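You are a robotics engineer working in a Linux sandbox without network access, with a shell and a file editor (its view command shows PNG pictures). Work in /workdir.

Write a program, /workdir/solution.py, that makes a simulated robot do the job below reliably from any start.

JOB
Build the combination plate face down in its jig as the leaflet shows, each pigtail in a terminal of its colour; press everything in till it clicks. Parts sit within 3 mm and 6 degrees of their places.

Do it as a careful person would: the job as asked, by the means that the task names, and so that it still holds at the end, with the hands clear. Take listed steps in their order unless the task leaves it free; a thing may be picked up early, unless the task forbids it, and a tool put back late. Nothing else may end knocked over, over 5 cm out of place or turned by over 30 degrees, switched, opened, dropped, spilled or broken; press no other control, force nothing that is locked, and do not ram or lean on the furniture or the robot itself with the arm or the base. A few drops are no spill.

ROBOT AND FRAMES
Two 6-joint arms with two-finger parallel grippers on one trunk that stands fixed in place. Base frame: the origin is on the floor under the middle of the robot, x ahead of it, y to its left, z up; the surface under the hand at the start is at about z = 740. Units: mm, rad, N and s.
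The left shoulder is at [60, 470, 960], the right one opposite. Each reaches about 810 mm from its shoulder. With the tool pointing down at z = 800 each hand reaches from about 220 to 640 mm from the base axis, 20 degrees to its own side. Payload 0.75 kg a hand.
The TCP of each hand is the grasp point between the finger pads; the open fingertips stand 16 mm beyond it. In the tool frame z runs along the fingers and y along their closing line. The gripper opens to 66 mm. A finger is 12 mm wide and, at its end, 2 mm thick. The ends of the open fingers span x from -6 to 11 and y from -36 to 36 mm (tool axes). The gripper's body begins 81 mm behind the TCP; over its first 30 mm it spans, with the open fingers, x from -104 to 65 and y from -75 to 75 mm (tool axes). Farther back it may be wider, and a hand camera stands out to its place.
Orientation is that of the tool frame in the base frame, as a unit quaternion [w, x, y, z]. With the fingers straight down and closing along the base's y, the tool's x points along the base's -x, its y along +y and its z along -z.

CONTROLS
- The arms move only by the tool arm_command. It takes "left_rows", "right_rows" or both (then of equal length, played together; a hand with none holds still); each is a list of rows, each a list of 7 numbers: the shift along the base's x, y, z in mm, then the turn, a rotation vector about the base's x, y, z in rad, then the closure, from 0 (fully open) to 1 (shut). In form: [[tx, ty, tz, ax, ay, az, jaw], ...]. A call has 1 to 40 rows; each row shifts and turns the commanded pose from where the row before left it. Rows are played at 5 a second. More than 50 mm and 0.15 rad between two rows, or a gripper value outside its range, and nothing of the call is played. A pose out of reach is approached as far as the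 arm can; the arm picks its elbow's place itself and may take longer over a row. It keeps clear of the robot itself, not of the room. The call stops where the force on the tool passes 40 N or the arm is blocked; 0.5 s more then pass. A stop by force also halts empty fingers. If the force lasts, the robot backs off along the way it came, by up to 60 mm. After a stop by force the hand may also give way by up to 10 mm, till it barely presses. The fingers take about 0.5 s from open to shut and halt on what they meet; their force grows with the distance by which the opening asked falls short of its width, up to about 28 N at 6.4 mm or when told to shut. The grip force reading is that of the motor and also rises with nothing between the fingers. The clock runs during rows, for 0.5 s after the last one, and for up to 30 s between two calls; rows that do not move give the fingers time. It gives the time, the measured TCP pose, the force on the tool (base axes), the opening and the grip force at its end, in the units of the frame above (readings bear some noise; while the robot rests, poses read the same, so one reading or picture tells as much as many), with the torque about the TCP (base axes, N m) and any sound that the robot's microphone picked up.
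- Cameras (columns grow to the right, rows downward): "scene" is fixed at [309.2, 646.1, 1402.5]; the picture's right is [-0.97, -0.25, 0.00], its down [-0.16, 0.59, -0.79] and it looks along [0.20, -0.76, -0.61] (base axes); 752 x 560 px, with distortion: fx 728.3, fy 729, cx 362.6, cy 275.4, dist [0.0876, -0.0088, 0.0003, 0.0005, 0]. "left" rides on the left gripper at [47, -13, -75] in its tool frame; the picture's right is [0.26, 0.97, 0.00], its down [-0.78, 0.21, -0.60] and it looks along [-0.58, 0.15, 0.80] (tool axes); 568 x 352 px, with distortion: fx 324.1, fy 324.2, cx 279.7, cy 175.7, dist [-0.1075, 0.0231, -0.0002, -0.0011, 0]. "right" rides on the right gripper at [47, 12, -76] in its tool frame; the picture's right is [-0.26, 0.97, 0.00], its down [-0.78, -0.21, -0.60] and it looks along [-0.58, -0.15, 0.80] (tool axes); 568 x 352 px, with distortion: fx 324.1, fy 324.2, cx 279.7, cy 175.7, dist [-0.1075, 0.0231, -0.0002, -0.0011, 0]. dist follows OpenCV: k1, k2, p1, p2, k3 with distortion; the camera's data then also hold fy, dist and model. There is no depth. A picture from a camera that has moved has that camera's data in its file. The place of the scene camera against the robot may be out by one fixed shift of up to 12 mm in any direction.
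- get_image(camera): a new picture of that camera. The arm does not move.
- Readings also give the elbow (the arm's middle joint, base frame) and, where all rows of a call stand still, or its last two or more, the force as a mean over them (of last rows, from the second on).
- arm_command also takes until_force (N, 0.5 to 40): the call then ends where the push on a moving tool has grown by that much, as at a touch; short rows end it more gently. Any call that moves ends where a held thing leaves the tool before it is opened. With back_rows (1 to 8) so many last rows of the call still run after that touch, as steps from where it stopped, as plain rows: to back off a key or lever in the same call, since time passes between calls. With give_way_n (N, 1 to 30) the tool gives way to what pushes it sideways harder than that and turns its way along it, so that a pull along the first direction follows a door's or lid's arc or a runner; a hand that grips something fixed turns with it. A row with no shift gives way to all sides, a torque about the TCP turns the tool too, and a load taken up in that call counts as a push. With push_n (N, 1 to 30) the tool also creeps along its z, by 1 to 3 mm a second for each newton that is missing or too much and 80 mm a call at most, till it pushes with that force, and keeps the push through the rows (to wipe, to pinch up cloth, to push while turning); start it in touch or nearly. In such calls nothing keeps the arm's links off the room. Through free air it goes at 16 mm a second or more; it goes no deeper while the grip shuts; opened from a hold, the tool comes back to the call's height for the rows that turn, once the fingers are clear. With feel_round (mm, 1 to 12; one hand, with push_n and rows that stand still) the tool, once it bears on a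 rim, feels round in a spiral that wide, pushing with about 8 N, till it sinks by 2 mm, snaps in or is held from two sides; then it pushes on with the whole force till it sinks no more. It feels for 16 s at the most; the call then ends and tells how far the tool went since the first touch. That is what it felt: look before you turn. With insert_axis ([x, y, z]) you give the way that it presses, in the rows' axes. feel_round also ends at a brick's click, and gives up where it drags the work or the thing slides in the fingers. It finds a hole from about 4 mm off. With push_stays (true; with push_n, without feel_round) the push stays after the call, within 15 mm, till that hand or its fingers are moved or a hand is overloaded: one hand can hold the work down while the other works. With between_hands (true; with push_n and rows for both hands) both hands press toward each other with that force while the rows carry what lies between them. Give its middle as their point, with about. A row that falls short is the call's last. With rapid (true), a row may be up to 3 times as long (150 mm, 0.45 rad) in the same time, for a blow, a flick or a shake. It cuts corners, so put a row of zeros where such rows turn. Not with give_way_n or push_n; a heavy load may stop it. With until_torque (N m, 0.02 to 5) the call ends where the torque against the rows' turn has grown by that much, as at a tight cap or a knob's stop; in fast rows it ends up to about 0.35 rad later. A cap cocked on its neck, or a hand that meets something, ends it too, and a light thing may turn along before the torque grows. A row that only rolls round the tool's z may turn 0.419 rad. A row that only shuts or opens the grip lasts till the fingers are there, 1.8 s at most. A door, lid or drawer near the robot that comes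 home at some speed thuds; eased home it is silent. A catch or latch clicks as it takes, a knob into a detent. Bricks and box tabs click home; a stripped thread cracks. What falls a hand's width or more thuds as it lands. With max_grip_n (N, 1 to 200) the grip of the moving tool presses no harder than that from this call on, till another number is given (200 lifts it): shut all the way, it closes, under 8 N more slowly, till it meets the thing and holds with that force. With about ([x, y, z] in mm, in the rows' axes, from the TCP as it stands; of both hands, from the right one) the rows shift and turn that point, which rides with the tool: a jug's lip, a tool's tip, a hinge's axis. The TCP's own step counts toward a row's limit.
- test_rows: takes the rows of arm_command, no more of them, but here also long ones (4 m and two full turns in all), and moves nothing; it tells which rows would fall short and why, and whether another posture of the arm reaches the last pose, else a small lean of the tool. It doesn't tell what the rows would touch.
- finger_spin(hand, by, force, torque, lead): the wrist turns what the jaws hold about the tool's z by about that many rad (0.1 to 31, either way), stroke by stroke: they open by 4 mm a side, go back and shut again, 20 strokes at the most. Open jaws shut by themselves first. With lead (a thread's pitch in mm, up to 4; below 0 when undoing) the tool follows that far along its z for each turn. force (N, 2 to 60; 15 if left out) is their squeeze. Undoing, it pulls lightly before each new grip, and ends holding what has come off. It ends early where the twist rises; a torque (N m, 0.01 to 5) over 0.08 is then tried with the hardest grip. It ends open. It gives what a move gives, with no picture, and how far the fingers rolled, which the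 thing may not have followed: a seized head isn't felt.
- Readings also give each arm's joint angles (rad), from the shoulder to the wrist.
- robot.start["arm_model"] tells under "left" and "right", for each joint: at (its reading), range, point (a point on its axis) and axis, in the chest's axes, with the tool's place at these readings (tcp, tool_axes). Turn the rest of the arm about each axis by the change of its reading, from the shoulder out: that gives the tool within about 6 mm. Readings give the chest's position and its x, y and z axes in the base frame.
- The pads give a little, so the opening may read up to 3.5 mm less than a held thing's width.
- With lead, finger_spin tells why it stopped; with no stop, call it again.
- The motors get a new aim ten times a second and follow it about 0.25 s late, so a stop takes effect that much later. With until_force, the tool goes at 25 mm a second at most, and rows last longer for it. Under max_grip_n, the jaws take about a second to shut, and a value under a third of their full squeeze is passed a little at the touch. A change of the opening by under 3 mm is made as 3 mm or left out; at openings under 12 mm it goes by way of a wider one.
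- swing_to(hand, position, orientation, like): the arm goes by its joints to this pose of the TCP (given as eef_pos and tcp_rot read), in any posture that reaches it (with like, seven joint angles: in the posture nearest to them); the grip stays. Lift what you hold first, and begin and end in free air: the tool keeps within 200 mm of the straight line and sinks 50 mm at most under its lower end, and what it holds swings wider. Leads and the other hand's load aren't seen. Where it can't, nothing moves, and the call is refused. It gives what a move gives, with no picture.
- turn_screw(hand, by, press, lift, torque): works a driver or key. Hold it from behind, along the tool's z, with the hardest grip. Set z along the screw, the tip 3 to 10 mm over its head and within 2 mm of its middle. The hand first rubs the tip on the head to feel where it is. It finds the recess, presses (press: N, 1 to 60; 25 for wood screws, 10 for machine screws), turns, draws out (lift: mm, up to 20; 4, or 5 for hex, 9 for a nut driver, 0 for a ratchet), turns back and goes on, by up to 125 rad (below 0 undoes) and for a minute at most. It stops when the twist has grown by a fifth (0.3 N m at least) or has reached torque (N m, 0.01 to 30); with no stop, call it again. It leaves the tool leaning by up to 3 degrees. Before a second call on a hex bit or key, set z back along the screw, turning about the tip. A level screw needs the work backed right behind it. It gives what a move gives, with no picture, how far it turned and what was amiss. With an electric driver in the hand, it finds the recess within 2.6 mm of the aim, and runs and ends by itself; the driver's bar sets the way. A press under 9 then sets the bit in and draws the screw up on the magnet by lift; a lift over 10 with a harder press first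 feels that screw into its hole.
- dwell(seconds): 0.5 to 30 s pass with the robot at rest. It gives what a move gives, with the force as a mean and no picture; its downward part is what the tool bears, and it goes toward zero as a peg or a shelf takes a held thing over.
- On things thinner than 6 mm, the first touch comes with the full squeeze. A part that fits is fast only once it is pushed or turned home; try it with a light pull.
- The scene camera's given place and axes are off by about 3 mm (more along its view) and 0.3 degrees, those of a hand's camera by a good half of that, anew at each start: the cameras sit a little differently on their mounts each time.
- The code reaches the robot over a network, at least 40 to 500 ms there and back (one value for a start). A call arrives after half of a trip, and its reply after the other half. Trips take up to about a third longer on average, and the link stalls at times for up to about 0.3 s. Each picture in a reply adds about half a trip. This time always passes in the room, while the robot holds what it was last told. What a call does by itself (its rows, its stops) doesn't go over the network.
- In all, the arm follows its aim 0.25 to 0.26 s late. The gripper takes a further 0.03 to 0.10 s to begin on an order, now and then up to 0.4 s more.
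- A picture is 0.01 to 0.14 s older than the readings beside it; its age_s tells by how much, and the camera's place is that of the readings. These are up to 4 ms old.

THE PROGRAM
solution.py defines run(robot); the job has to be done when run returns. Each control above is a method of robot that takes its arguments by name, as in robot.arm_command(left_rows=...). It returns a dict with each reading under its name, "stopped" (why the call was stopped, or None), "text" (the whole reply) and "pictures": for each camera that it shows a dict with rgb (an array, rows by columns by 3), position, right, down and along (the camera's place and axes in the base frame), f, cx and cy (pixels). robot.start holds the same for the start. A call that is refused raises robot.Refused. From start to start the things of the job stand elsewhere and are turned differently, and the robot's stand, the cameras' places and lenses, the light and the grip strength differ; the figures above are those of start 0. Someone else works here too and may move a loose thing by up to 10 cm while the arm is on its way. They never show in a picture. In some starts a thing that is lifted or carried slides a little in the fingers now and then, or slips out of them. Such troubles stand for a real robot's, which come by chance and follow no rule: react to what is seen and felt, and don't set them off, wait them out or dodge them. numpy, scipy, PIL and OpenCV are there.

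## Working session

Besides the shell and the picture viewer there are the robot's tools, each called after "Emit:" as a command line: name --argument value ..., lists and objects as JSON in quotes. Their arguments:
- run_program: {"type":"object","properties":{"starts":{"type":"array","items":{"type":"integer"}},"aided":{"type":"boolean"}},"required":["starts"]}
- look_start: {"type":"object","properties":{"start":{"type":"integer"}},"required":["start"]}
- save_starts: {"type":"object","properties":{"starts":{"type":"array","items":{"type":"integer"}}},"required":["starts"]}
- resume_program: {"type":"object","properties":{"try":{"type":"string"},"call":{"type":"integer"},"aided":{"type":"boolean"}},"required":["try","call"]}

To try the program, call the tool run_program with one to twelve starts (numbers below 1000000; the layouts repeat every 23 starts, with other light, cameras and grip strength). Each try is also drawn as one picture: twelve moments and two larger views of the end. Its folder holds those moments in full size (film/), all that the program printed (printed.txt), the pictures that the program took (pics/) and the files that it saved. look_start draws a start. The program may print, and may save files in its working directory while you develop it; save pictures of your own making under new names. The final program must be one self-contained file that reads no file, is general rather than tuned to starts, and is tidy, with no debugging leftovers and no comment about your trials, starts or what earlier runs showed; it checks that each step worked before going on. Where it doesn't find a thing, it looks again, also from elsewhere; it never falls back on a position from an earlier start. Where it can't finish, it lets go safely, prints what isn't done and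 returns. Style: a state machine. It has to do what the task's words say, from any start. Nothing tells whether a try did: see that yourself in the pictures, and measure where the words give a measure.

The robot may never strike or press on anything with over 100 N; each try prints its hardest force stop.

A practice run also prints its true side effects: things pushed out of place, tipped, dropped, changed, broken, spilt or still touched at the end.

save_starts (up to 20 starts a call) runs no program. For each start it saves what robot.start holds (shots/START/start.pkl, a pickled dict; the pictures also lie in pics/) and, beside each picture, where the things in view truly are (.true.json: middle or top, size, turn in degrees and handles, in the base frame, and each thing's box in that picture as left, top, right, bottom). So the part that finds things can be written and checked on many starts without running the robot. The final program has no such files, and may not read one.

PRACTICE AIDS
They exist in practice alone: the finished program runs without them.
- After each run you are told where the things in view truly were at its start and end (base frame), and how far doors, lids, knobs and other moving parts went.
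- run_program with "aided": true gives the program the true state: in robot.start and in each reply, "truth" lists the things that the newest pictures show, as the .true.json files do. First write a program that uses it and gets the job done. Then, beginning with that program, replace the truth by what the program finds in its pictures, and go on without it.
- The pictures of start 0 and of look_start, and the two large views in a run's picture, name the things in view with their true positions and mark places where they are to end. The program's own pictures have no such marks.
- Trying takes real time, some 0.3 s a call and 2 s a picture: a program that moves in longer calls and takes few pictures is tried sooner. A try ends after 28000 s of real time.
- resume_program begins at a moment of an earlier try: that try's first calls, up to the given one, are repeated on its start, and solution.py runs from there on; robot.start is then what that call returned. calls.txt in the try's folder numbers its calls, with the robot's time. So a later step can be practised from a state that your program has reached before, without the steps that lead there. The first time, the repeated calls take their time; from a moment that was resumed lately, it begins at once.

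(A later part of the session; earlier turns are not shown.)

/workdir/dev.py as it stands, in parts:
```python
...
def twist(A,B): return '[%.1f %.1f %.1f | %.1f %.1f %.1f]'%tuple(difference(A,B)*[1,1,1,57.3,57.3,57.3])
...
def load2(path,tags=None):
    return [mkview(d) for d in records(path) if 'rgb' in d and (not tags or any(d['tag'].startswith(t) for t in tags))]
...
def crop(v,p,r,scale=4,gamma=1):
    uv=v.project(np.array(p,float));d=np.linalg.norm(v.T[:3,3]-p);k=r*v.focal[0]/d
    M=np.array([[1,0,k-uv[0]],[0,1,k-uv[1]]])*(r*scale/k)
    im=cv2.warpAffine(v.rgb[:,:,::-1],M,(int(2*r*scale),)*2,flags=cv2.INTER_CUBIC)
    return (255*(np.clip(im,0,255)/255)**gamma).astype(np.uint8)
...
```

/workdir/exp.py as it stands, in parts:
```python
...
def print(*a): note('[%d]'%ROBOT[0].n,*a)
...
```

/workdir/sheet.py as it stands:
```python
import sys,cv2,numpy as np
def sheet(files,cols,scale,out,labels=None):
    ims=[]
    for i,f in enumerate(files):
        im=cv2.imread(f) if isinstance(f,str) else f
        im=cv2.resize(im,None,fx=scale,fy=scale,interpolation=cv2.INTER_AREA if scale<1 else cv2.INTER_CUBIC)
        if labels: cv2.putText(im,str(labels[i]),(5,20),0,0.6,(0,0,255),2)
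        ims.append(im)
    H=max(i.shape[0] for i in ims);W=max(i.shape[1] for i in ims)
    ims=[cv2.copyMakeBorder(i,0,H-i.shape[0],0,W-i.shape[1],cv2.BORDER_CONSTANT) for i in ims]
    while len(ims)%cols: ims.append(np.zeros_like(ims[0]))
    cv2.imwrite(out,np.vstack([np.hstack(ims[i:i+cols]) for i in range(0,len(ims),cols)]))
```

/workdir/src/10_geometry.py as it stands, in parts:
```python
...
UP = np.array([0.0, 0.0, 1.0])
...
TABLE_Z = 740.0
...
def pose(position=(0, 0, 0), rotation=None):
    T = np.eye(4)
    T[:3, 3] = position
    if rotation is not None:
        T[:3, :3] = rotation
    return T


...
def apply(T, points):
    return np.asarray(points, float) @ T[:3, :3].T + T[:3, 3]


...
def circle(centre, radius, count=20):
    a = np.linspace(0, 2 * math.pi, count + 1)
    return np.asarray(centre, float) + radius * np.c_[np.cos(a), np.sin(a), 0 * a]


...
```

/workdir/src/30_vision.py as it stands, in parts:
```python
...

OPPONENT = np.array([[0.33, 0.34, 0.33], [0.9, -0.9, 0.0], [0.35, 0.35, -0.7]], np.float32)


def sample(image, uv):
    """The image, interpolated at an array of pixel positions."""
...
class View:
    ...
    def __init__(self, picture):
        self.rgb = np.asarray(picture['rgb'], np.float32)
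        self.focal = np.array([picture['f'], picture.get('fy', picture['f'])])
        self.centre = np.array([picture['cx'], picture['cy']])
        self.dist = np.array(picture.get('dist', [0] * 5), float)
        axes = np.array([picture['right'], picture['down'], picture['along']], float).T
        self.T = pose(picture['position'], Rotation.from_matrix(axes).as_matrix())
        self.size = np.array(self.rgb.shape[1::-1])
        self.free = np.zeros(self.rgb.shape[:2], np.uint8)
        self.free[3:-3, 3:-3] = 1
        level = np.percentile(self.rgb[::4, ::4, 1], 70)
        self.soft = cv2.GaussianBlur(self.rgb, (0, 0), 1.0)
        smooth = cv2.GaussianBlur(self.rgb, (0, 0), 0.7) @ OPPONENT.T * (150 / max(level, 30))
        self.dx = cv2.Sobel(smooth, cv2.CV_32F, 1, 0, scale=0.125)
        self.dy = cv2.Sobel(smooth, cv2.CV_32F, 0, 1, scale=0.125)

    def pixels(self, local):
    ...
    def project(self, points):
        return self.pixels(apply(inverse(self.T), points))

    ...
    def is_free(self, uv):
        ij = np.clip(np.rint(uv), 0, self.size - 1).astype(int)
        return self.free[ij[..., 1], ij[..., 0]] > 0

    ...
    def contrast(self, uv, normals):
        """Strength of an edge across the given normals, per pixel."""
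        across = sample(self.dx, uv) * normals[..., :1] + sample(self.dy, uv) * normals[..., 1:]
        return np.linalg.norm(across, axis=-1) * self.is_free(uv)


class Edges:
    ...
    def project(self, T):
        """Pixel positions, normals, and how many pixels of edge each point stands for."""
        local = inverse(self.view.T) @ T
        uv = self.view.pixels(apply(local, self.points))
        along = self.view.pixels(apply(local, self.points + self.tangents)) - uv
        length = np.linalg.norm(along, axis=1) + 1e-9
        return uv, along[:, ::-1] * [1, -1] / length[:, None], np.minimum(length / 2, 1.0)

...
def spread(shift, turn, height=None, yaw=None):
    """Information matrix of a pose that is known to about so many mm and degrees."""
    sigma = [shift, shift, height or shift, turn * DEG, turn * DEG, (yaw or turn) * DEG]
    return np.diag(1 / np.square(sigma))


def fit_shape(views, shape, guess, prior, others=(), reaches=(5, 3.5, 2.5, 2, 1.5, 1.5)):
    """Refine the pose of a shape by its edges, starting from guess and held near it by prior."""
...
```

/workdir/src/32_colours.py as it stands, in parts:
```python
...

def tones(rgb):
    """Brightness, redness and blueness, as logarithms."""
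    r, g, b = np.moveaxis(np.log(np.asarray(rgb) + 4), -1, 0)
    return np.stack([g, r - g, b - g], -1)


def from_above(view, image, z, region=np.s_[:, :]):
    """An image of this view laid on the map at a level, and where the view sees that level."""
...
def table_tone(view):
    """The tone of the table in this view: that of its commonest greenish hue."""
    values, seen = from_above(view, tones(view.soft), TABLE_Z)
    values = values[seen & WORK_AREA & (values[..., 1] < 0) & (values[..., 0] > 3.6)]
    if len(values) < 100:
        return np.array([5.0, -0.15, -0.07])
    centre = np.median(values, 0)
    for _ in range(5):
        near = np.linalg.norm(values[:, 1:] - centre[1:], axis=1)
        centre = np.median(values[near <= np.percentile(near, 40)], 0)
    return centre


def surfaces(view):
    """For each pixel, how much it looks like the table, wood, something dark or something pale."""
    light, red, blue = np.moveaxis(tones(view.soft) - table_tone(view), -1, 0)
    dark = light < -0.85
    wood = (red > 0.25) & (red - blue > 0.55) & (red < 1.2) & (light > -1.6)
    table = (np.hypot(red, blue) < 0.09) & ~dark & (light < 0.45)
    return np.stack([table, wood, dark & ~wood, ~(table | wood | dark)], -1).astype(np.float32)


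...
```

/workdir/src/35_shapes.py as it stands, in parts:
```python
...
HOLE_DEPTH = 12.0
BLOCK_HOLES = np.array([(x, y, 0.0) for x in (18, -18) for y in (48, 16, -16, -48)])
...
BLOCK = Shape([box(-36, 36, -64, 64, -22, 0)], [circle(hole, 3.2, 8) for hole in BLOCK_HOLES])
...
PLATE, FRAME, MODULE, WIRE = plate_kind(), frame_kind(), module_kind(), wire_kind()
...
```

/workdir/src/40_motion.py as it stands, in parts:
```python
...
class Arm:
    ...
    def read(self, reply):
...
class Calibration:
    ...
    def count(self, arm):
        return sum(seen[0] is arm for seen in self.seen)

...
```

```bash
cd /workdir && cat src/80_job.py exp.py e21.py dev.py dev2.py out.sh r1.py lay.py
```

```text
# ---------------------------------------------------------------------------
# The job, as a state machine. Each state does one step, checks it and names the next state.
# ---------------------------------------------------------------------------

HALF_TURN = pose(rotation=rot_z(math.pi))
PRESS = (6, 11, 16, 20, 24, 28, 32, 36)
WIRE_PRESS = (4, 7, 10, 13, 15, 17, 19, 21)
TRIES = 6


def levelled(T, z):
    return pose([*T[:2, 3], z], rot_z(heading(T[:3, 0])))


def misfit(T, seat):
    """How far a part is from its seat: sideways, upward, and turned (degrees)."""
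    twist = difference(T, seat)
    return np.linalg.norm(twist[:2]), twist[2], np.linalg.norm(twist[3:]) / DEG


def sits(part, seat, height, turn=3.0):
    aside, above, turned = misfit(part.T, seat)
    note('  sits', part.name, '%.1f %.1f %.1f' % (aside, above, turned))
    return aside < 2.2 and above < height and turned < turn


class Job(Hands):
    def __init__(self, robot):
        super().__init__(robot)
        self.frame_turns = [np.eye(4), HALF_TURN]

    def run(self, state='look_round'):
        failures = 0
        while state and failures < TRIES:
            checkpoint(self, state)
            print('Step:', state.replace('_', ' '))
            try:
                state, failures = getattr(self, state)(), 0
            except (Trouble, self.robot.Refused) as trouble:
                print('Trouble:', trouble)
                failures += 1
                self.recover()
        for arm in self.arms:
            self.park(arm)

    def recover(self):
        for arm in self.arms:
            if arm.load:
                part, held = arm.load
                part.T = arm.tool() @ held
                arm.open_to(arm.grip.opening)
                arm.load = None
            if arm not in self.parked:
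                arm.rise(LIFT)

    def named(self, name):
        return next(part for part in self.parts if part.name == name)

    def look_round(self):
        self.survey()
        return 'stand_modules'

    def stand_modules(self):
        for part in sorted(self.of_kind(MODULE), key=lambda part: part.centre[0]):
            if part.name == 'module':
                views = self.locate(part)
                while tilt_of(part.T) > 10 * DEG:
                    move = self.fetch(part, self.stops(part, MODULE.rests[:1]), False)
                    self.set_down(move.arm, move.target)
                    views = self.locate(part)
                for view in views: keep('upright', view, P=part.T)
                part.name = 'upright'
        return 'lay_plate'

    def lay_plate(self):
        plate, frame = self.named('plate'), self.named('frame')
        seats = [self.jig, self.jig @ HALF_TURN]
        self.locate(plate)
        if not any(sits(plate, seat, 1.5) for seat in seats):
            move = self.fetch(plate, [(seat, 0.0) for seat in seats])
            self.enter(move.arm, move.target)
            self.let_go(move.arm)
            self.locate(plate)
            if not sits(plate, move.target, 1.5):
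                raise Trouble('the plate does not lie flat in the jig')
        return 'lay_frame'

    def lay_frame(self):
        plate, frame = self.named('plate'), self.named('frame')
        seats = [levelled(plate.T, JIG_TOP + PLATE_FLOOR) @ turn for turn in self.frame_turns]
        self.locate(frame)
        if not any(sits(frame, seat, 2.5) for seat in seats):
            move = self.fetch(frame, [(seat, 0.0) for seat in seats])
            self.enter(move.arm, move.target, 1.0)
            self.let_go(move.arm)
            self.locate(frame)
            if not sits(frame, move.target, 2.5):
                raise Trouble('the frame does not lie flat in the plate')
        for view in self.views_of(self.block[:3, 3] + 25 * UP, 220, 3, slope=45 * DEG): keep('block', view, P=self.block)
        return None


import pickle,builtins,zlib,io,traceback,time as _time
_out=open('out.txt','w');_all=open('all.txt','w')
np.set_printoptions(precision=2,suppress=True,linewidth=200)
ROBOT=[None]
def note(*a,level=1):
    for f in (_all,_out)[:3-level]: builtins.print(*a,file=f,flush=True)
def print(*a): note('[%d]'%ROBOT[0].n,*a)
def twist(A,B): return '[%.1f %.1f %.1f | %.1f %.1f %.1f]'%tuple(difference(A,B)*[1,1,1,57.3,57.3,57.3])
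_log=open('log.pkl','wb')
def keep(tag,v,**kw):
    pickle.dump(dict(tag=tag,n=ROBOT[0].n,side=v.arm.side,rgb=v.rgb.astype(np.uint8),free=np.packbits(v.free),focal=v.focal,centre=v.centre,dist=v.dist,T=v.T,q=v.q,tool=v.arm.tool(v.q),opening=v.arm.opening,**kw),_log);_log.flush()
class Counter:
    def __init__(s,robot,n=0): s.r=robot;s.n=n;s.start=robot.start;s.Refused=robot.Refused;ROBOT[0]=s
    def __getattr__(s,k):
        f=getattr(s.r,k)
        def g(**kw):
            s.n+=1;r=f(**kw)
            if r.get('stopped') or r.get('heard') or 'out of reach' in r['text']: note('      (%d %s: %s / %s)'%(s.n,k,r.get('stopped'),r.get('heard')))
            return r
        return g
_G=dict(PLATE=PLATE,FRAME=FRAME,MODULE=MODULE,WIRE=WIRE)
class _P(pickle.Pickler):
    def persistent_id(s,o):
        if isinstance(o,Counter): return 'robot'
        if isinstance(o,Kind): return [k for k in _G if _G[k] is o][0]
        if isinstance(o,type) and globals().get(o.__name__) is o and o.__name__!='Rotation': return o.__name__
class _U(pickle.Unpickler):
    def persistent_load(s,k): return ROBOT[0] if k=='robot' else globals()[k]
def checkpoint(job,state):
    b=io.BytesIO();_P(b).dump((job,state));open('ck%d.pkl'%ROBOT[0].n,'wb').write(zlib.compress(b.getvalue(),1))
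def restore(robot,path):
    Counter(robot,int(path.split('ck')[-1][:-4]));return _U(io.BytesIO(zlib.decompress(open(path,'rb').read()))).load()
RESUME=None
def run(robot):
    try:
        if RESUME: job,state=restore(robot,'/workdir/runs/'+RESUME+'.pkl');job.run(state)
        else: Job(Counter(robot)).run()
    except Exception: note(traceback.format_exc())
def ls_step(a,miss,point,elbow):
    scale=np.array([0.15,0.15,0.3,0.01,0.01,0.01]);rel=np.diag(1/np.square([0.004,0.02,elbow,0.01,0.01,0.01]))
    J=a.chain.jacobian(a.q+a.offsets,apply(a.tool(),point))/scale[:,None]
    return np.linalg.solve(J.T@J+rel,J.T@(miss/scale))
def stepper(kind):
    def f(a,miss,point):
        if kind=='S1': return a.creep(np.r_[0.7*miss[:2],miss[2]])
        step=ls_step(a,miss*[.8,.8,1,.3,.3,.3],point,0.001);old=a.lag(a.q);moves=np.abs(step)>0.0007
        a.direction=np.where(moves,np.sign(step),a.direction)
        inc=a.command+old-a.lag(a.q)+step
        if kind=='S2': c=inc
        else:
            c=np.where(moves,a.q+step-a.lag(a.q),a.command);c[1]=inc[1]
        a.play([(a.command+c)/2,c] if kind!='S4' else [c],hold=1)
    return f
def run(robot):
    B,_=restore(robot,'/workdir/runs/034_start0/ck312.pkl');rng=np.random.default_rng(1);R=[]
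    try:
        for trial in range(8):
            a=B.arms[trial>=5]
            while True:
                p=B.jig[:3,3]+[rng.uniform(-30,50),rng.uniform(-20,60),45];R_=rot_z(heading(p-a.chain.shoulder)+rng.uniform(-.8,.8))@rot_y(-rng.uniform(0,35)*DEG)@DOWN@rot_z(rng.uniform(-2,2))
                g=pose(p-R_@TIP,R_)
                if posture_cost(a,g)<1.5 and B.terrain().hand_gap(g,66,1)>10: break
            B.travel(a,shifted(g,50*UP))
            for kind in ('S1','S2','S3'):
                a.go(shifted(g,45*UP),10);a.go(shifted(g,28*UP),5,hold=1);s=[]
                for k in range(7):
                    m=a.miss(g,TIP);m[2]=-4;q0,c0=a.q,a.command;stepper(kind)(a,m,TIP);e=a.miss(g,TIP);s.append(np.linalg.norm(e[:2]))
                    note('    ',kind,e[:3],'dq',((a.q-q0)*1e3).round(0),'dc',((a.command-c0)*1e3).round(0),'lag',((a.q-a.command-a.lag(a.q))*1e3).round(0),level=2)
                note(trial,a.side,kind,np.array(s).round(1),'z %.1f'%e[2],'rot %.1f'%(np.linalg.norm(e[3:])/DEG),a.q.round(2) if kind=='S1' else '')
    except Exception: note(traceback.format_exc())
import glob,pickle,json,sys
src=''.join(open(f).read() for f in sorted(glob.glob('/workdir/src/*.py')))
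exec(compile(src,'sol','exec'))
def note(*a,level=1): print(*a)
def keep(*a,**k): pass
def twist(A,B): return '[%.1f %.1f %.1f | %.1f %.1f %.1f]'%tuple(difference(A,B)*[1,1,1,57.3,57.3,57.3])
from sheet import sheet
np.set_printoptions(precision=2,suppress=True,linewidth=200)
def draw(view,items,scale=3,crop=True,gamma=1.0,pad=25,others=()):
    im=(255*(np.clip(view.rgb[:,:,::-1],0,255)/255)**gamma).astype(np.uint8)
    im=cv2.resize(im,None,fx=scale,fy=scale,interpolation=cv2.INTER_CUBIC);all_=[]
    cols=[(0,0,255),(255,0,0),(255,0,255),(0,160,0),(0,255,255),(255,255,0)]
    for k,(shape,T) in enumerate(items):
        e=Edges(view,shape,T,[o for j,o in enumerate(items) if j!=k]+list(others))
        if not len(e): continue
        uv=e.project(T)[0];all_.append(uv)
        for u in uv: cv2.circle(im,tuple(np.rint(((u+.5)*scale-.5)*4).astype(int)),4 if scale>=2 else 2,cols[k%6],-1,cv2.LINE_AA,2)
    if crop and all_:
        uv=np.vstack(all_);a=np.maximum(uv.min(0)-pad,0)*scale;b=(uv.max(0)+pad)*scale
        im=im[int(a[1]):int(b[1]),int(a[0]):int(b[0])]
    return im
import base
def load(path,tags=None):
    out=[]
    for tag,side,o,im in pickle.load(open(path,'rb')):
        if tags and not any(tag.startswith(t) for t in tags): continue
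        v=View(im['pictures'][side]);v.tag=tag;v.side=side;v.o=o;v.truth=im.get('truth');v.T0=v.T.copy()
        tool=v.T@inverse(pose([46.7,11.5 if side=='right' else -12,-74.5],base.CAMR[side]))
        v.cover(finger(o[side+'_gripper_width']),tool,7);out.append(v)
    return out
from scipy.spatial import cKDTree
def rectify(v,T,xr,yr,z,s=5,gamma=1,grid=10):
    xs=np.arange(xr[0],xr[1],1/s);ys=np.arange(yr[0],yr[1],1/s)
    P=np.stack(np.broadcast_arrays(xs[None,:],ys[::-1,None],z),-1)
    uv=v.project(apply(T,P));im=sample(v.rgb,uv)
    im=np.ascontiguousarray((255*(im[:,:,::-1]/255)**gamma).astype(np.uint8))
    for x in range(int(math.ceil(xr[0]/grid))*grid,int(xr[1]),grid):
        for y in range(int(math.ceil(yr[0]/grid))*grid,int(yr[1]),grid):
            c=(int((x-xr[0])*s),int((yr[1]-y)*s)-1);cv2.circle(im,c,3 if x==0 or y==0 else 1,(0,0,255),-1)
    return im
def tune(make,p,items,free,iters=6,reach=2,prior=spread(5,3),others=lambda v:(),quiet=False):
    """items: list of [view,T]"""
    p=dict(p)
    for it in range(iters):
        S=make(**p);D=[]
        for k in free:
            S2=make(**{**p,k:p[k]+1e-3});d,i=cKDTree(S2.points).query(S.points);dd=(S2.points[i]-S.points)/1e-3;dd[d>5e-3]=0;D.append(dd)
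        tree=cKDTree(S.points);n=len(free);H=np.eye(n)*0.5;g=np.zeros(n);sup=[]
        for item in items:
            v,T=item;f=fit_shape([v],S,T,prior,others(v),reaches=(reach+.5,reach,1.5));item[1]=T=f.T;sup.append(f.support)
            e=Edges(v,S,T,others(v));idx=tree.query(e.points)[1];off,st,w,nr=e.match(T,reach);J=e.slopes(T,nr)
            A=np.stack([((d[idx]@T[:3,:3].T)*J[:,:3]).sum(1) for d in D],1);W=st*w/(1+(off/(reach/2))**2)**2
            Hp=J.T@(J*W[:,None])+prior;B=A.T@(J*W[:,None]);M=np.linalg.inv(Hp)
            H+=A.T@(A*W[:,None])-B@M@B.T;g+=A.T@(W*off)-B@M@(J.T@(W*off))
        dp=np.linalg.solve(H,g)
        for k,x in zip(free,dp): p[k]+=x
    print('support %.3f'%np.mean(sup),', '.join('%s=%.2f(%.2f)'%(k,p[k],s) for k,s in zip(free,np.sqrt(np.diag(np.linalg.inv(H))))))
    return p
def mkview(d):
    T=d['T'];v=View(dict(rgb=d['rgb'],f=d['focal'][0],fy=d['focal'][1],cx=d['centre'][0],cy=d['centre'][1],dist=d['dist'],position=T[:3,3],right=T[:3,0],down=T[:3,1],along=T[:3,2]))
    v.d=d;v.tag=d['tag']
    if 'free' in d: v.free=np.unpackbits(d['free']).reshape(v.free.shape)
    elif d.get('tool') is not None: v.cover(finger(d['opening']),d['tool'],4)
    return v
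def load2(path,tags=None):
    return [mkview(d) for d in records(path) if 'rgb' in d and (not tags or any(d['tag'].startswith(t) for t in tags))]
def records(path):
    f=open(path,'rb')
    while True:
        try: d=pickle.load(f)
        except EOFError: return
        yield from (d if isinstance(d,list) else [d])
def crop(v,p,r,scale=4,gamma=1):
    uv=v.project(np.array(p,float));d=np.linalg.norm(v.T[:3,3]-p);k=r*v.focal[0]/d
    M=np.array([[1,0,k-uv[0]],[0,1,k-uv[1]]])*(r*scale/k)
    im=cv2.warpAffine(v.rgb[:,:,::-1],M,(int(2*r*scale),)*2,flags=cv2.INTER_CUBIC)
    return (255*(np.clip(im,0,255)/255)**gamma).astype(np.uint8)
def tune2(make,p,views,T,free,iters=6,reach=2,others=(),pp=0.5,pprior=spread(3,2)):
    p=dict(p);n=len(free);T0=T
    for it in range(iters):
        S=make(**p);D=[]
        for k in free:
            S2=make(**{**p,k:p[k]+1e-3});d,i=cKDTree(S2.points).query(S.points);dd=(S2.points[i]-S.points)/1e-3;dd[d>5e-3]=0;D.append(dd)
        tree=cKDTree(S.points);H=np.zeros((n+6,n+6));H[:n,:n]=np.eye(n)*pp;H[n:,n:]=pprior;g=np.zeros(n+6);g[n:]=-pprior@difference(T,T0);sup=[];pr=spread(0.15,0.08)
        for v in views:
            f=fit_shape([v],S,T,pr,others,reaches=(reach,));sup.append(f.support)
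            e=Edges(v,S,T,others);idx=tree.query(e.points)[1];off,st,w,nr=e.match(T,reach);J=e.slopes(T,nr)
            A=np.c_[np.stack([((d[idx]@T[:3,:3].T)*J[:,:3]).sum(1) for d in D],1),J];W=st*w/(1+(off/(reach/2))**2)**2
            Hp=J.T@(J*W[:,None])+pr;B=A.T@(J*W[:,None]);M=np.linalg.inv(Hp)
            H+=A.T@(A*W[:,None])-B@M@B.T;g+=A.T@(W*off)-B@M@(J.T@(W*off))
        dp=np.linalg.solve(H,g);T=nudged(T,dp[n:])
        for k,x in zip(free,dp): p[k]+=x
    print('support %.3f'%np.mean(sup),', '.join('%s=%.2f(%.2f)'%(k,p[k],s) for k,s in zip(free,np.sqrt(np.diag(np.linalg.inv(H))))),T[:3,3],'tilt %.2f'%(tilt_of(T)/DEG))
    return p,T
from dev import *
_n=note
exec(open('exp.py').read().replace("_out=open('out.txt','w');_all=open('all.txt','w')","_out=_all=None").replace("_log=open('log.pkl','wb')",""))
print=builtins.print
def note(*a,level=1): print(*a)
import dev;dev.note=note
class Fake:
    start=None;Refused=Exception
def job(path): return restore(Fake,'/workdir/runs/'+path+'.pkl')[0]
#!/bin/sh
# usage: out.sh START [fromline] [width] [file]
d=$(ls -d /workdir/runs/*_start$1 | tail -1); echo $d; cut -c1-${3:-150} $d/${4:-out}.txt | tail -n +${2:-1}
from dev import *
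ims=[]
for n in (0,9,12):
    row=[]
    for v in load2('runs/034_start%d/log.pkl'%n,['upright']):
        row.append(rectify(v,v.d['P'],(-23,23),(-13,13),34,s=5,grid=10))
    ims.append(np.hstack(row))
cv2.imwrite('v/h.png',np.vstack(ims))
from dev import *
def truth(n):
    d={}
    for m in (n,n+23,n+46):
        for f in glob.glob('shots/%d/pics/*.true.json'%m):
            for t in json.load(open(f))['things']: d.setdefault(t['name'],t)
    return d
NAMES=['white face plate','black module frame','white socket module','cream switch module','grey bell push module']
if __name__=='__main__':
  for n in range(23):
    d=truth(n);b=d.get('blue pigtail');s='%2d jig %s'%(n,b and (int(b['centre'][0]-59),int(b['centre'][1]+138)))
    for k in NAMES:
        t=d.get(k)
        if not t: s+=' | %s ?'%k.split()[1];continue
        c=t['centre'];r=min(math.hypot(c[0]-60,c[1]-y) for y in (-470,470))
        s+=' | %3d,%4d y%4d t%2d r%3d'%(c[0],c[1],t['yaw'],t['tilt'],r)
    print(s)
```

View /workdir/start0/pics/000_scene.png

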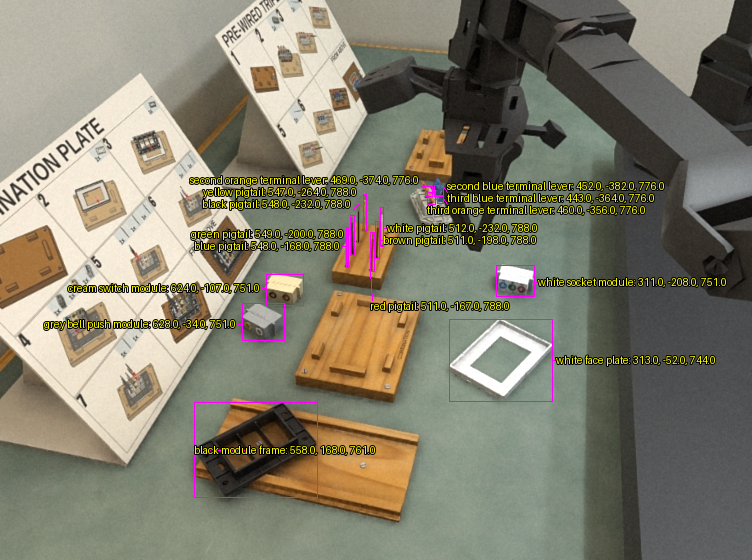

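```bash
cd /workdir && python3 lay.py; for s in 0 9 12; do cut -c1-170 runs/034_start$s/out.txt | tail -n 42; echo; done | head -150
```

```text
 0 jig (489, -30) | 313, -52 y  64 t 0 r488 | 558, 168 y-129 t 0 r582 | 311,-208 y  84 t90 r362 | 624,-107 y  88 t90 r670 | 628, -34 y  68 t90 r716
 1 jig (539, -30) | 375, -47 y  73 t 0 r527 | 533, 211 y  37 t11 r539 | 653, -69 y 132 t90 r715 | 491,-237 y 121 t90 r489 | 657,-263 y -56 t90 r631
 2 jig (539, -80) | 343,  12 y  82 t 0 r538 | 545,  78 y -39 t 6 r623 | 426,-121 y-149 t90 r505 | 658,-197 y -46 t90 r657 | 437,-270 y  99 t90 r426
 3 jig (489, -80) | 357,  42 y  12 t 8 r520 | 530,  46 y  -7 t16 r632 | 426,-310 y   9 t90 r399 | 407,-222 y  76 t90 r426 | 620, -69 y  71 t90 r688
 4 jig (489, -80) | 367, 120 y 127 t 9 r465 | 581, 182 y-143 t 9 r595 | 610, -67 y 129 t90 r681 | 273,-283 y  -7 t90 r283 | 371,-140 y  11 t90 r453
 5 jig (539, -30) | 342,  27 y  35 t 0 r525 | 589, 249 y -94 t 7 r573 | 649,-211 y -51 t90 r643 | 382,-145 y -99 t90 r457 | 650, -64 y -47 t90 r716
 6 jig (539, -30) | 467, 239 y 119 t 7 r467 | 653, 190 y 147 t11 r655 | 359, -16 y -35 t90 r543 | 514,-189 y-166 t90 r533 | 309,  81 y 137 t90 r461
 7 jig (539, -80) | 465, 159 y  35 t12 r510 | 658, 129 y 108 t13 r688 | 412,-183 y-142 t90 r454 | 515,-206 y  97 t 0 r526 | 389,   2 y -21 t90 r572
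 8 jig (539, -80) | 351,  40 y -30 t 0 r519 | 533, 134 y-165 t 8 r580 | 345,-256 y 131 t90 r356 | 408,-112 y -45 t90 r499 | 459,-273 y -66 t90 r444
 9 jig (489, 70) | 377, 196 y 158 t12 r419 | 597, 317 y -46 t10 r558 | 348, -57 y -10 t90 r503 | 324,  72 y -81 t90 r477 | 397,  95 y -48 t90 r504
10 jig (489, -130) | 406, 103 y -18 t 8 r504 | 582,  25 y -54 t 6 r685 | 626,-256 y 131 t90 r605 | 343,-157 y-147 t90 r421 | 343, -39 y 137 t90 r515
11 jig (539, -130) | 501, 119 y  37 t 9 r563 | 665,-255 y  78 t 0 r642 | 422,-183 y-139 t90 r461 | 429, -54 y  -7 t90 r556 | 348, -13 y-178 t90 r540
12 jig (539, -30) | 440, 130 y 148 t 8 r509 | 588, 222 y  92 t11 r583 | 621,-343 y-126 t90 r575 | 684,-186 y -76 t90 r685 | 311,-253 y -59 t90 r331
13 jig (489, 70) | 429, 314 y 114 t10 r400 | 589, 301 y-156 t 0 r555 | 415, -68 y  99 t90 r536 | 301,  59 y  72 t90 r476 | 622,  13 y-126 t90 r724
14 jig (489, -80) | 431, 134 y -32 t 6 r500 | 581,  76 y  79 t 6 r653 | 593, -63 y 149 t90 r670 | 378, -52 y-172 t90 r525 | 314,-316 y  79 t90 r297
15 jig (539, -30) | 365, -46 y-147 t 0 r522 | 576, 191 y  22 t 8 r586 | 669, -98 y  73 t90 r713 | 496,-271 y  23 t90 r479 | bell ?
16 jig (489, -30) | 325,  77 y  43 t 0 r473 | 515, 221 y-107 t10 r518 | 393, -43 y -27 t90 r541 | 453,-273 y -57 t90 r439 | 455,-190 y-103 t90 r484
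17 jig (489, -30) | 401, 130 y-162 t 7 r481 | 550, 228 y-103 t 9 r546 | 365, -18 y  97 t90 r545 | 584,-332 y  -6 t90 r541 | 352,-316 y 107 t90 r330
18 jig (489, -130) | 342,  61 y -86 t 0 r496 | 596, -49 y 108 t 6 r681 | 357,-108 y  22 t90 r468 | 341,-195 y -39 t90 r393 | 381,-345 y-173 t90 r344
19 jig (539, -80) | 408, 123 y-135 t 8 r491 | 579, 162 y -45 t11 r603 | 473,-238 y-141 t90 r473 | 596,-404 y-177 t90 r540 | 396,-155 y  77 t90 r460
20 jig (489, 20) | 448, 265 y -96 t11 r438 | 339,  86 y   0 t 0 r474 | 609,-120 y-145 t90 r651 | 565,-298 y -68 t90 r533 | 355,-106 y-165 t90 r468
21 jig (489, -30) | 336,  21 y -28 t 0 r527 | 581, 176 y  73 t 0 r598 | 620, -26 y 155 t90 r714 | 619,-249 y  -3 t90 r601 | 372, -96 y -57 t90 r487
22 jig (489, 20) | 403, 202 y-113 t 0 r435 | 596, 286 y-135 t 8 r566 | 421,-126 y 120 t90 r498 | 363,-217 y -61 t90 r394 | 585,-288 y -16 t90 r555
  sits frame 3.2 5.1 179.0
  move right cost 1.1 width 53 own 0.0 lean [16, 15] True [485. -30. 760.]
  hover 0.62 n693 [0.1 -0.7 -0.2 | -0.3 -0.1 -0.4]
  take miss 2.0 left 0.5 [1.1 -0.2 0.5 | 0.3 -0.5 0.1]
    width 51.9 of 53
  held 0.62 n1167 [-0.6 0.5 -0.8 | -0.4 0.8 0.1] dist 277
  held 0.57 n1157 [0.3 0.2 0.6 | 0.3 -0.3 -0.1] dist 289
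  enter miss 0.2 [-0.2 0.2 12.3 | 0.2 -0.3 -0.2]
  entered left 2.5 [0.9 2.0 2.5 | 0.4 -0.3 -0.0] 11.7
  locate frame 0.54 n1883 [484.5 -29.7 770.1] moved [-1.4 -1.8 0.2 | -0.6 -0.1 0.1]
  sits frame 0.6 2.7 0.5
[516] Trouble: the frame does not lie flat in the plate
[517] Step: lay frame
  locate frame 0.54 n1890 [484.4 -29.5 770.9] moved [-0.1 0.2 0.8 | 0.2 0.1 0.2]
  sits frame 0.7 3.5 0.5
  sits frame 0.7 3.5 179.7
  move right cost 1.2 width 53 own 0.0 lean [15, 15] True [485. -30. 760.]
  hover 0.55 n715 [0.1 -0.4 -0.3 | 0.2 0.3 -0.1]
  take miss 0.4 left -0.2 [-0.2 -0.3 -0.2 | 0.0 -0.1 -0.1]
    width 51.9 of 53
  held 0.63 n1163 [0.0 0.4 -0.3 | -0.4 -0.1 0.1] dist 277
  held 0.57 n1147 [-0.1 0.5 0.1 | 0.1 -0.2 -0.1] dist 294
  enter miss 0.5 [0.2 0.5 11.6 | -0.1 0.4 0.2]
  entered left 2.7 [0.7 0.4 2.7 | 0.3 -0.3 0.1] 6.2
  locate frame 0.52 n2059 [485.1 -29.3 770.7] moved [-0.4 0.2 0.6 | -0.9 -1.0 -0.2]
  sits frame 0.6 3.3 1.4
[575] Trouble: the frame does not lie flat in the plate
[576] Step: lay frame
  locate frame 0.58 n2024 [485.5 -28.7 770.7] moved [0.2 0.7 -0.0 | 0.4 1.1 0.2]
  sits frame 1.3 3.3 0.3
  sits frame 1.3 3.3 179.9
  move right cost 1.2 width 53 own 0.0 lean [15, 15] True [485. -30. 760.]
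  hover 0.60 n764 [0.7 -0.1 -0.2 | 0.2 -0.1 0.0]
  take miss 0.7 left -0.2 [0.2 0.5 -0.3 | 0.2 -0.1 0.1]
    width 51.9 of 53
  held 0.60 n1158 [-1.2 -1.2 -3.0 | -0.7 0.5 -0.1] dist 277
  held 0.60 n1145 [1.0 0.4 3.1 | 0.3 -0.3 -0.1] dist 292
  enter miss 0.4 [0.3 0.2 14.3 | 0.2 -0.1 0.0]
  entered left 2.6 [1.1 2.9 2.6 | 0.6 -0.5 0.3] 6.8
  locate frame 0.56 n1962 [485.3 -29.4 770.6] moved [-0.8 -2.3 0.6 | -0.6 0.1 -0.1]
  sits frame 0.6 3.2 0.5
[629] Trouble: the frame does not lie flat in the plate

  locate module 0.75 n401 [355.4 -24.5 758.2] moved [-0.3 0.7 -1.3 | -0.2 0.1 -0.6]
  locate module 0.73 n433 [397.2  92.8 751.2] moved [-0.0 0.0 -0.1 | -0.3 -0.1 0.1]
  move left cost 10.6 width 34.0 own 0.3 lean [1, 0] False [292. 107. 751.]
  hover 0.62 n190 [-0.2 -0.2 0.8 | 0.9 0.5 0.2]
  take miss 0.5 left -1.9 [-1.2 0.6 -1.9 | 0.2 0.0 -0.3]
    width 33.3 of 34.0
  set down left -1.0
  locate module 0.66 n400 [299.2 121.5 751.1] moved [-0.7 0.4 1.1 | 1.5 -0.8 0.2]
  move left cost 3.9 width 40 own 0.0 lean [39, 50] True [ 300. -108.  740.]
  hover 0.81 n186 [-0.7 0.2 0.2 | -0.9 1.4 -0.4]
  take miss 0.6 left -2.3 [-1.3 0.6 -2.3 | -0.4 0.0 0.3]
    width 39.4 of 40
  set down left 1.1
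  locate module 0.64 n380 [ 302.  -106.5  757.3] moved [1.6 2.9 -0.8 | 1.0 0.3 -0.4]
[229] Step: lay plate
  locate plate 0.89 n1162 [377.6 194.5 753.1] moved [-0.1 -1.3 0.0 | 3.8 -1.5 0.1]
  sits plate 169.2 -8.7 69.0
  sits plate 169.2 -8.7 112.3
  move left cost 0.1 width 2.2 own 0.0 lean [12, 0] True [489.  68. 757.]
  hover 0.83 n456 [-0.1 -0.1 -0.5 | 0.9 -0.7 0.1]
  take miss 0.6 left 0.5 [-0.5 0.2 0.5 | -0.1 -0.2 -0.1]
    width 1.4 of 2.2
  held 0.85 n503 [-0.2 -0.8 -0.2 | 0.8 0.7 -0.2] dist 280
  held 0.82 n498 [-0.2 0.5 -0.1 | 0.2 0.2 0.0] dist 290
  enter miss 0.9 [0.8 -0.6 12.6 | 0.3 -0.0 0.1]
  entered left 5.7 [1.9 -0.6 5.7 | -0.3 -0.6 0.2] 6.5
  locate plate 0.86 n1075 [489.3  68.4 762.8] moved [-1.9 1.2 -4.8 | 0.3 0.5 0.0]
  sits plate 0.6 0.9 0.3
[290] Step: lay frame
  locate frame 0.57 n1800 [597.8 314.5 760.1] moved [-0.6 0.2 0.2 | 0.6 -0.1 0.0]
  sits frame 267.7 -7.2 44.2
  sits frame 267.7 -7.2 137.1
  move left cost 1.0 width 53 own 0.0 lean [14, 5] True [489.  68. 760.]
  hover 0.59 n770 [-0.3 0.1 0.4 | -0.0 0.0 -0.1]
  take miss 0.8 left 0.2 [-0.2 -0.4 0.2 | 0.0 -0.4 0.0]
    width 51.7 of 53
  held 0.60 n1163 [-0.1 0.1 -0.5 | 0.9 -0.2 0.2] dist 278
  held 0.55 n1159 [0.1 -0.8 0.6 | -0.4 -0.1 -0.1] dist 291
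  enter miss 0.1 [-0.1 -0.1 11.2 | -0.1 0.2 0.0]
  entered left 5.7 [1.8 -2.9 5.7 | -0.8 -0.4 0.1] 15.5
  locate frame 0.51 n1913 [489.8  67.6 769.8] moved [-1.1 2.1 -3.3 | 0.8 -0.6 -0.4]
  sits frame 1.1 2.4 1.1

  sits plate 188.2 -9.0 58.6
  sits plate 188.2 -9.0 122.1
  move left cost 2.2 width 2.2 own 0.0 lean [22, 30] True [541. -24. 757.]
  hover 0.83 n283 [0.2 -0.2 -0.1 | -0.5 0.1 -0.1]
  take miss 0.5 left -0.4 [-0.7 0.7 -0.4 | -0.1 -0.1 0.1]
    width 1.4 of 2.2
  held 0.72 n620 [-0.5 2.4 -2.6 | 0.0 1.6 0.3] dist 170
  held 0.74 n597 [-0.4 -0.2 -4.2 | 0.9 3.9 1.3] dist 180
  enter miss 0.4 [0.3 -0.3 13.1 | 1.6 3.1 -1.3]
  entered left 0.5 [-0.2 -0.2 0.5 | 1.4 3.1 -1.1] 1.6
  locate plate 0.81 n1092 [540.5 -24.7 762.8] moved [0.1 -0.0 0.6 | -1.2 -2.5 0.7]
  sits plate 0.2 1.0 0.7
[296] Step: lay frame
  locate frame 0.53 n1834 [586.3 228.6 759.5] moved [-0.0 0.3 1.0 | 0.4 0.7 0.1]
  sits frame 256.0 -7.8 177.5
  sits frame 256.0 -7.8 10.7
[302] Trouble: no hand can take the frame where it has to go
[303] Step: lay frame
  locate frame 0.54 n2060 [586.3 228.4 759.4] moved [-0.0 -0.1 -0.1 | 0.0 -0.2 -0.0]
  sits frame 255.8 -7.9 177.5
  sits frame 255.8 -7.9 10.7
[309] Trouble: no hand can take the frame where it has to go
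[310] Step: lay frame
  locate frame 0.52 n2018 [586.3 228.4 759.4] moved [0.0 -0.1 0.0 | -0.2 0.0 -0.1]
  sits frame 255.8 -7.9 177.6
  sits frame 255.8 -7.9 10.8
[316] Trouble: no hand can take the frame where it has to go
[317] Step: lay frame
  locate frame 0.52 n2013 [586.4 228.3 759. ] moved [0.1 -0.0 -0.4 | -0.0 -0.0 0.0]
  sits frame 255.8 -8.3 177.6
  sits frame 255.8 -8.3 10.8
[323] Trouble: no hand can take the frame where it has to go
[324] Step: lay frame
  locate frame 0.52 n2019 [586.4 228.3 759.1] moved [-0.0 -0.1 0.2 | -0.0 0.1 -0.1]
  sits frame 255.7 -8.1 177.6
  sits frame 255.7 -8.1 10.8
[330] Trouble: no hand can take the frame where it has to go
[331] Step: lay frame
  locate frame 0.52 n2019 [586.4 228.4 759.4] moved [0.0 0.1 0.3 | 0.1 0.0 0.1]
  sits frame 255.8 -7.9 177.6
  sits frame 255.8 -7.9 10.7
[337] Trouble: no hand can take the frame where it has to go
```

```bash
cd /workdir && python3 - <<'E'
import re
def sub(f,a,b):
    s=open(f).read();assert s.count(a)==1,(f,a,s.count(a));open(f,'w').write(s.replace(a,b))
sub('src/30_vision.py',"self.rgb = np.asarray(picture['rgb'], np.float32)","self.rgb = np.asarray(picture['rgb'], np.uint8)")
sub('src/30_vision.py',"""        self.soft = cv2.GaussianBlur(self.rgb, (0, 0), 1.0)
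        smooth = cv2.GaussianBlur(self.rgb, (0, 0), 0.7) @ OPPONENT.T * (150 / max(level, 30))
        self.dx = cv2.Sobel(smooth, cv2.CV_32F, 1, 0, scale=0.125)
        self.dy = cv2.Sobel(smooth, cv2.CV_32F, 0, 1, scale=0.125)
""","""        smooth = cv2.GaussianBlur(self.rgb.astype(np.float32), (0, 0), 0.7) @ OPPONENT.T * (150 / max(level, 30))
        self.dx, self.dy = (np.rint(cv2.Sobel(smooth, -1, *order, scale=GRADIENT_STEPS / 8)).astype(np.int16)
                            for order in ((1, 0), (0, 1)))

    def tones(self, blur=1.0):
        \"\"\"For each pixel its brightness, redness and blueness, as logarithms.\"\"\"
        r, g, b = np.moveaxis(np.log(cv2.GaussianBlur(self.rgb.astype(np.float32), (0, 0), blur) + 4), -1, 0)
        return np.stack([g, r - g, b - g], -1)
""")
sub('src/30_vision.py',"return np.linalg.norm(across, axis=-1) * self.is_free(uv)","return np.linalg.norm(across, axis=-1) * self.is_free(uv) / GRADIENT_STEPS")
sub('src/30_vision.py',"[0.35, 0.35, -0.7]], np.float32)\n","[0.35, 0.35, -0.7]], np.float32)\nGRADIENT_STEPS = 32\n")
sub('src/32_colours.py','''def tones(rgb):
    """Brightness, redness and blueness, as logarithms."""
    r, g, b = np.moveaxis(np.log(np.asarray(rgb) + 4), -1, 0)
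    return np.stack([g, r - g, b - g], -1)


''','')
sub('src/32_colours.py',"tones(view.soft), TABLE_Z","view.tones(), TABLE_Z")
sub('src/32_colours.py',"tones(view.soft) - table_tone","view.tones() - table_tone")
sub('dev.py',"im=sample(v.rgb,uv)","im=sample(v.rgb.astype(np.float32),uv)")
E
cat > r2.py <<'E'
from dev import *
for n in (0,9,12):
    for v in load2('runs/034_start%d/log.pkl'%n,['upright']):
        T=v.d['P'];tn=v.tones(0.4);tt=table_tone(v)
        def at(P): return np.median(sample(tn,v.project(apply(T,P))),0)
        body=at([(x,y,34) for x in (-18,-16,16,18) for y in (-8.5,-7.5,7.5,8.5)])
        s='%d body %s |'%(n,body-tt)
        for x in (-13,-10,0,10,13): s+=' %s'%(at(circle((x,0,34),4.6))-body)
        print(s)
E
python3 r2.py
cat > r3.py <<'E'
from dev import *
V=load2('runs/034_start9/log.pkl',['block']);B=V[0].d['P']
Ts=[B@pose(h-HOLE_DEPTH*UP) for h in BLOCK_HOLES];F=[]
for k,T in enumerate(Ts):
    oth=[(BLOCK,B)]+[(WIRE.shape,U) for j,U in enumerate(Ts) if j!=k]
    f=fit_shape(V,WIRE.shape,T,spread(1,3,1,0.1),oth);F.append(f.T)
    s='%d %.2f %s'%(k,f.support,twist(f.T,T))
    for v in V:
        s+=' %s'%(np.median(sample(v.tones(0.4),v.project(apply(f.T,[(0,0,z) for z in range(16,62,2)]))),0)-table_tone(v))
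    print(s)
cv2.imwrite('v/h.png',np.hstack([crop(v,B[:3,3]+[0,0,25],85,2.4) for v in V]))
E
python3 r3.py
```

```text
0 body [0.22 0.13 0.08] | [-0.07 -0.51  0.05] [-0.06 -0.13  0.02] [-0.28 -0.62 -0.19] [-0.28  0.01  0.02] [-0.73  0.69  0.14]
0 body [0.19 0.14 0.07] | [-0.14 -0.67  0.1 ] [-0.14 -0.24  0.03] [-0.48 -0.75 -0.19] [-0.45  0.01  0.06] [-1.07  0.97  0.21]
0 body [0.36 0.13 0.01] | [-0.38  0.   -0.01] [-1.14 -0.01 -0.02] [-0.    0.   -0.06] [-0.88  0.39 -0.29] [-0.25  0.09 -0.14]
0 body [ 0.37  0.12 -0.05] | [-0.33  0.01 -0.01] [-1.23  0.03  0.03] [-0.02  0.02 -0.04] [-0.89  0.38 -0.22] [-0.4   0.07 -0.11]
0 body [0.14 0.08 0.07] | [-0.05  0.04 -0.1 ] [ 0.13  0.08 -0.83] [-0.01 -0.01  0.01] [0.17 0.04 0.02] [ 0.03 -0.01  0.02]
0 body [0.2  0.06 0.09] | [-0.01  0.06 -0.08] [ 0.06  0.08 -0.66] [ 0.02  0.02 -0.  ] [ 0.06  0.08 -0.03] [ 0.    0.03 -0.01]
9 body [ 0.44  0.15 -0.03] | [-0.33  0.03 -0.09] [-0.79  0.36 -0.24] [0.   0.   0.04] [-1.13  0.01 -0.01] [-0.19  0.02 -0.06]
9 body [ 0.39  0.16 -0.06] | [-0.42  0.03 -0.09] [-0.78  0.32 -0.14] [ 0.01  0.   -0.02] [-1.27 -0.04  0.07] [-0.49  0.01 -0.06]
9 body [0.46 0.12 0.12] | [-0.37 -1.02  0.3 ] [-0.36 -0.3   0.04] [-0.5  -0.8  -0.25] [-0.3   0.02  0.03] [-0.92  0.92  0.17]
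9 body [0.42 0.15 0.08] | [-0.24 -0.74  0.2 ] [-0.23 -0.26  0.06] [-0.43 -0.73 -0.18] [-0.53  0.04  0.03] [-0.89  0.83  0.17]
9 body [0.17 0.07 0.09] | [ 0.01  0.04 -0.01] [0.25 0.08 0.  ] [ 0.02  0.01 -0.01] [ 0.17  0.12 -0.81] [-0.01  0.02 -0.14]
9 body [0.17 0.08 0.07] | [-0.07  0.01 -0.  ] [0.25 0.07 0.01] [0.01 0.01 0.  ] [ 0.2   0.1  -0.83] [ 0.03  0.01 -0.07]
12 body [0.2  0.09 0.1 ] | [-0.07  0.01 -0.02] [ 0.39  0.04 -0.03] [ 0.05  0.   -0.  ] [ 0.27  0.14 -1.02] [ 0.08  0.03 -0.16]
12 body [0.19 0.08 0.08] | [-0.02  0.01 -0.01] [ 0.3   0.05 -0.01] [ 0.03  0.01 -0.01] [ 0.21  0.12 -0.95] [ 0.01  0.01 -0.07]
12 body [0.47 0.13 0.07] | [-1.22  1.03  0.19] [-0.35  0.05  0.04] [-0.61 -0.74 -0.2 ] [-0.22 -0.18  0.09] [-0.2  -0.65  0.19]
12 body [0.62 0.14 0.09] | [-1.17  1.02  0.18] [-0.36  0.05  0.03] [-0.56 -0.78 -0.21] [-0.24 -0.18  0.1 ] [-0.25 -0.74  0.23]
12 body [ 0.46  0.12 -0.04] | [-0.47  0.1  -0.1 ] [-0.8   0.32 -0.14] [-0.01  0.01 -0.01] [-0.92  0.02  0.03] [-0.32  0.03  0.03]
12 body [ 0.72  0.15 -0.04] | [-0.42  0.04 -0.09] [-0.92  0.36 -0.2 ] [-0.02  0.   -0.01] [-1.19  0.01  0.01] [-0.33  0.   -0.  ]
0 0.88 [0.4 0.8 0.2 | 2.6 -0.1 -0.0] [-0.49  0.14  0.33] [-0.36 -1.    0.44] [-0.51 -0.94  0.38]
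1 0.91 [0.3 0.3 -0.3 | 2.2 1.0 0.0] [-0.68 -0.72 -0.24] [-0.75 -0.53 -0.37] [-0.85 -0.42 -0.5 ]
2 0.91 [0.2 0.3 -0.2 | 2.1 -0.1 0.0] [-1.72  0.14 -0.18] [-1.8   0.41 -0.57] [-1.74  0.39 -0.58]
3 0.78 [-0.2 0.1 -0.3 | 1.1 -1.3 -0.0] [ 0.01  0.26 -1.18] [-0.15  0.27 -1.61] [-0.33  0.29 -1.45]
4 0.91 [0.3 0.5 0.6 | 1.2 -1.7 -0.0] [-1.54  1.47  0.14] [-1.37  1.48  0.19] [-1.52  1.42  0.04]
5 0.90 [0.2 0.4 -0.0 | -0.3 -1.6 0.0] [-1.34  0.68 -0.74] [-1.13  0.67 -0.73] [-1.36  0.72 -1.01]
6 0.76 [-0.3 -0.1 0.0 | 1.9 0.6 -0.0] [0.15 0.17 0.02] [0.06 0.15 0.01] [-0.12  0.23 -0.13]
7 0.07 [-0.0 -0.1 0.1 | -0.6 -0.1 -0.0] [ 0.07  0.21 -0.18] [ 0.05  0.39 -0.52] [-0.07  0.36 -0.38]
```

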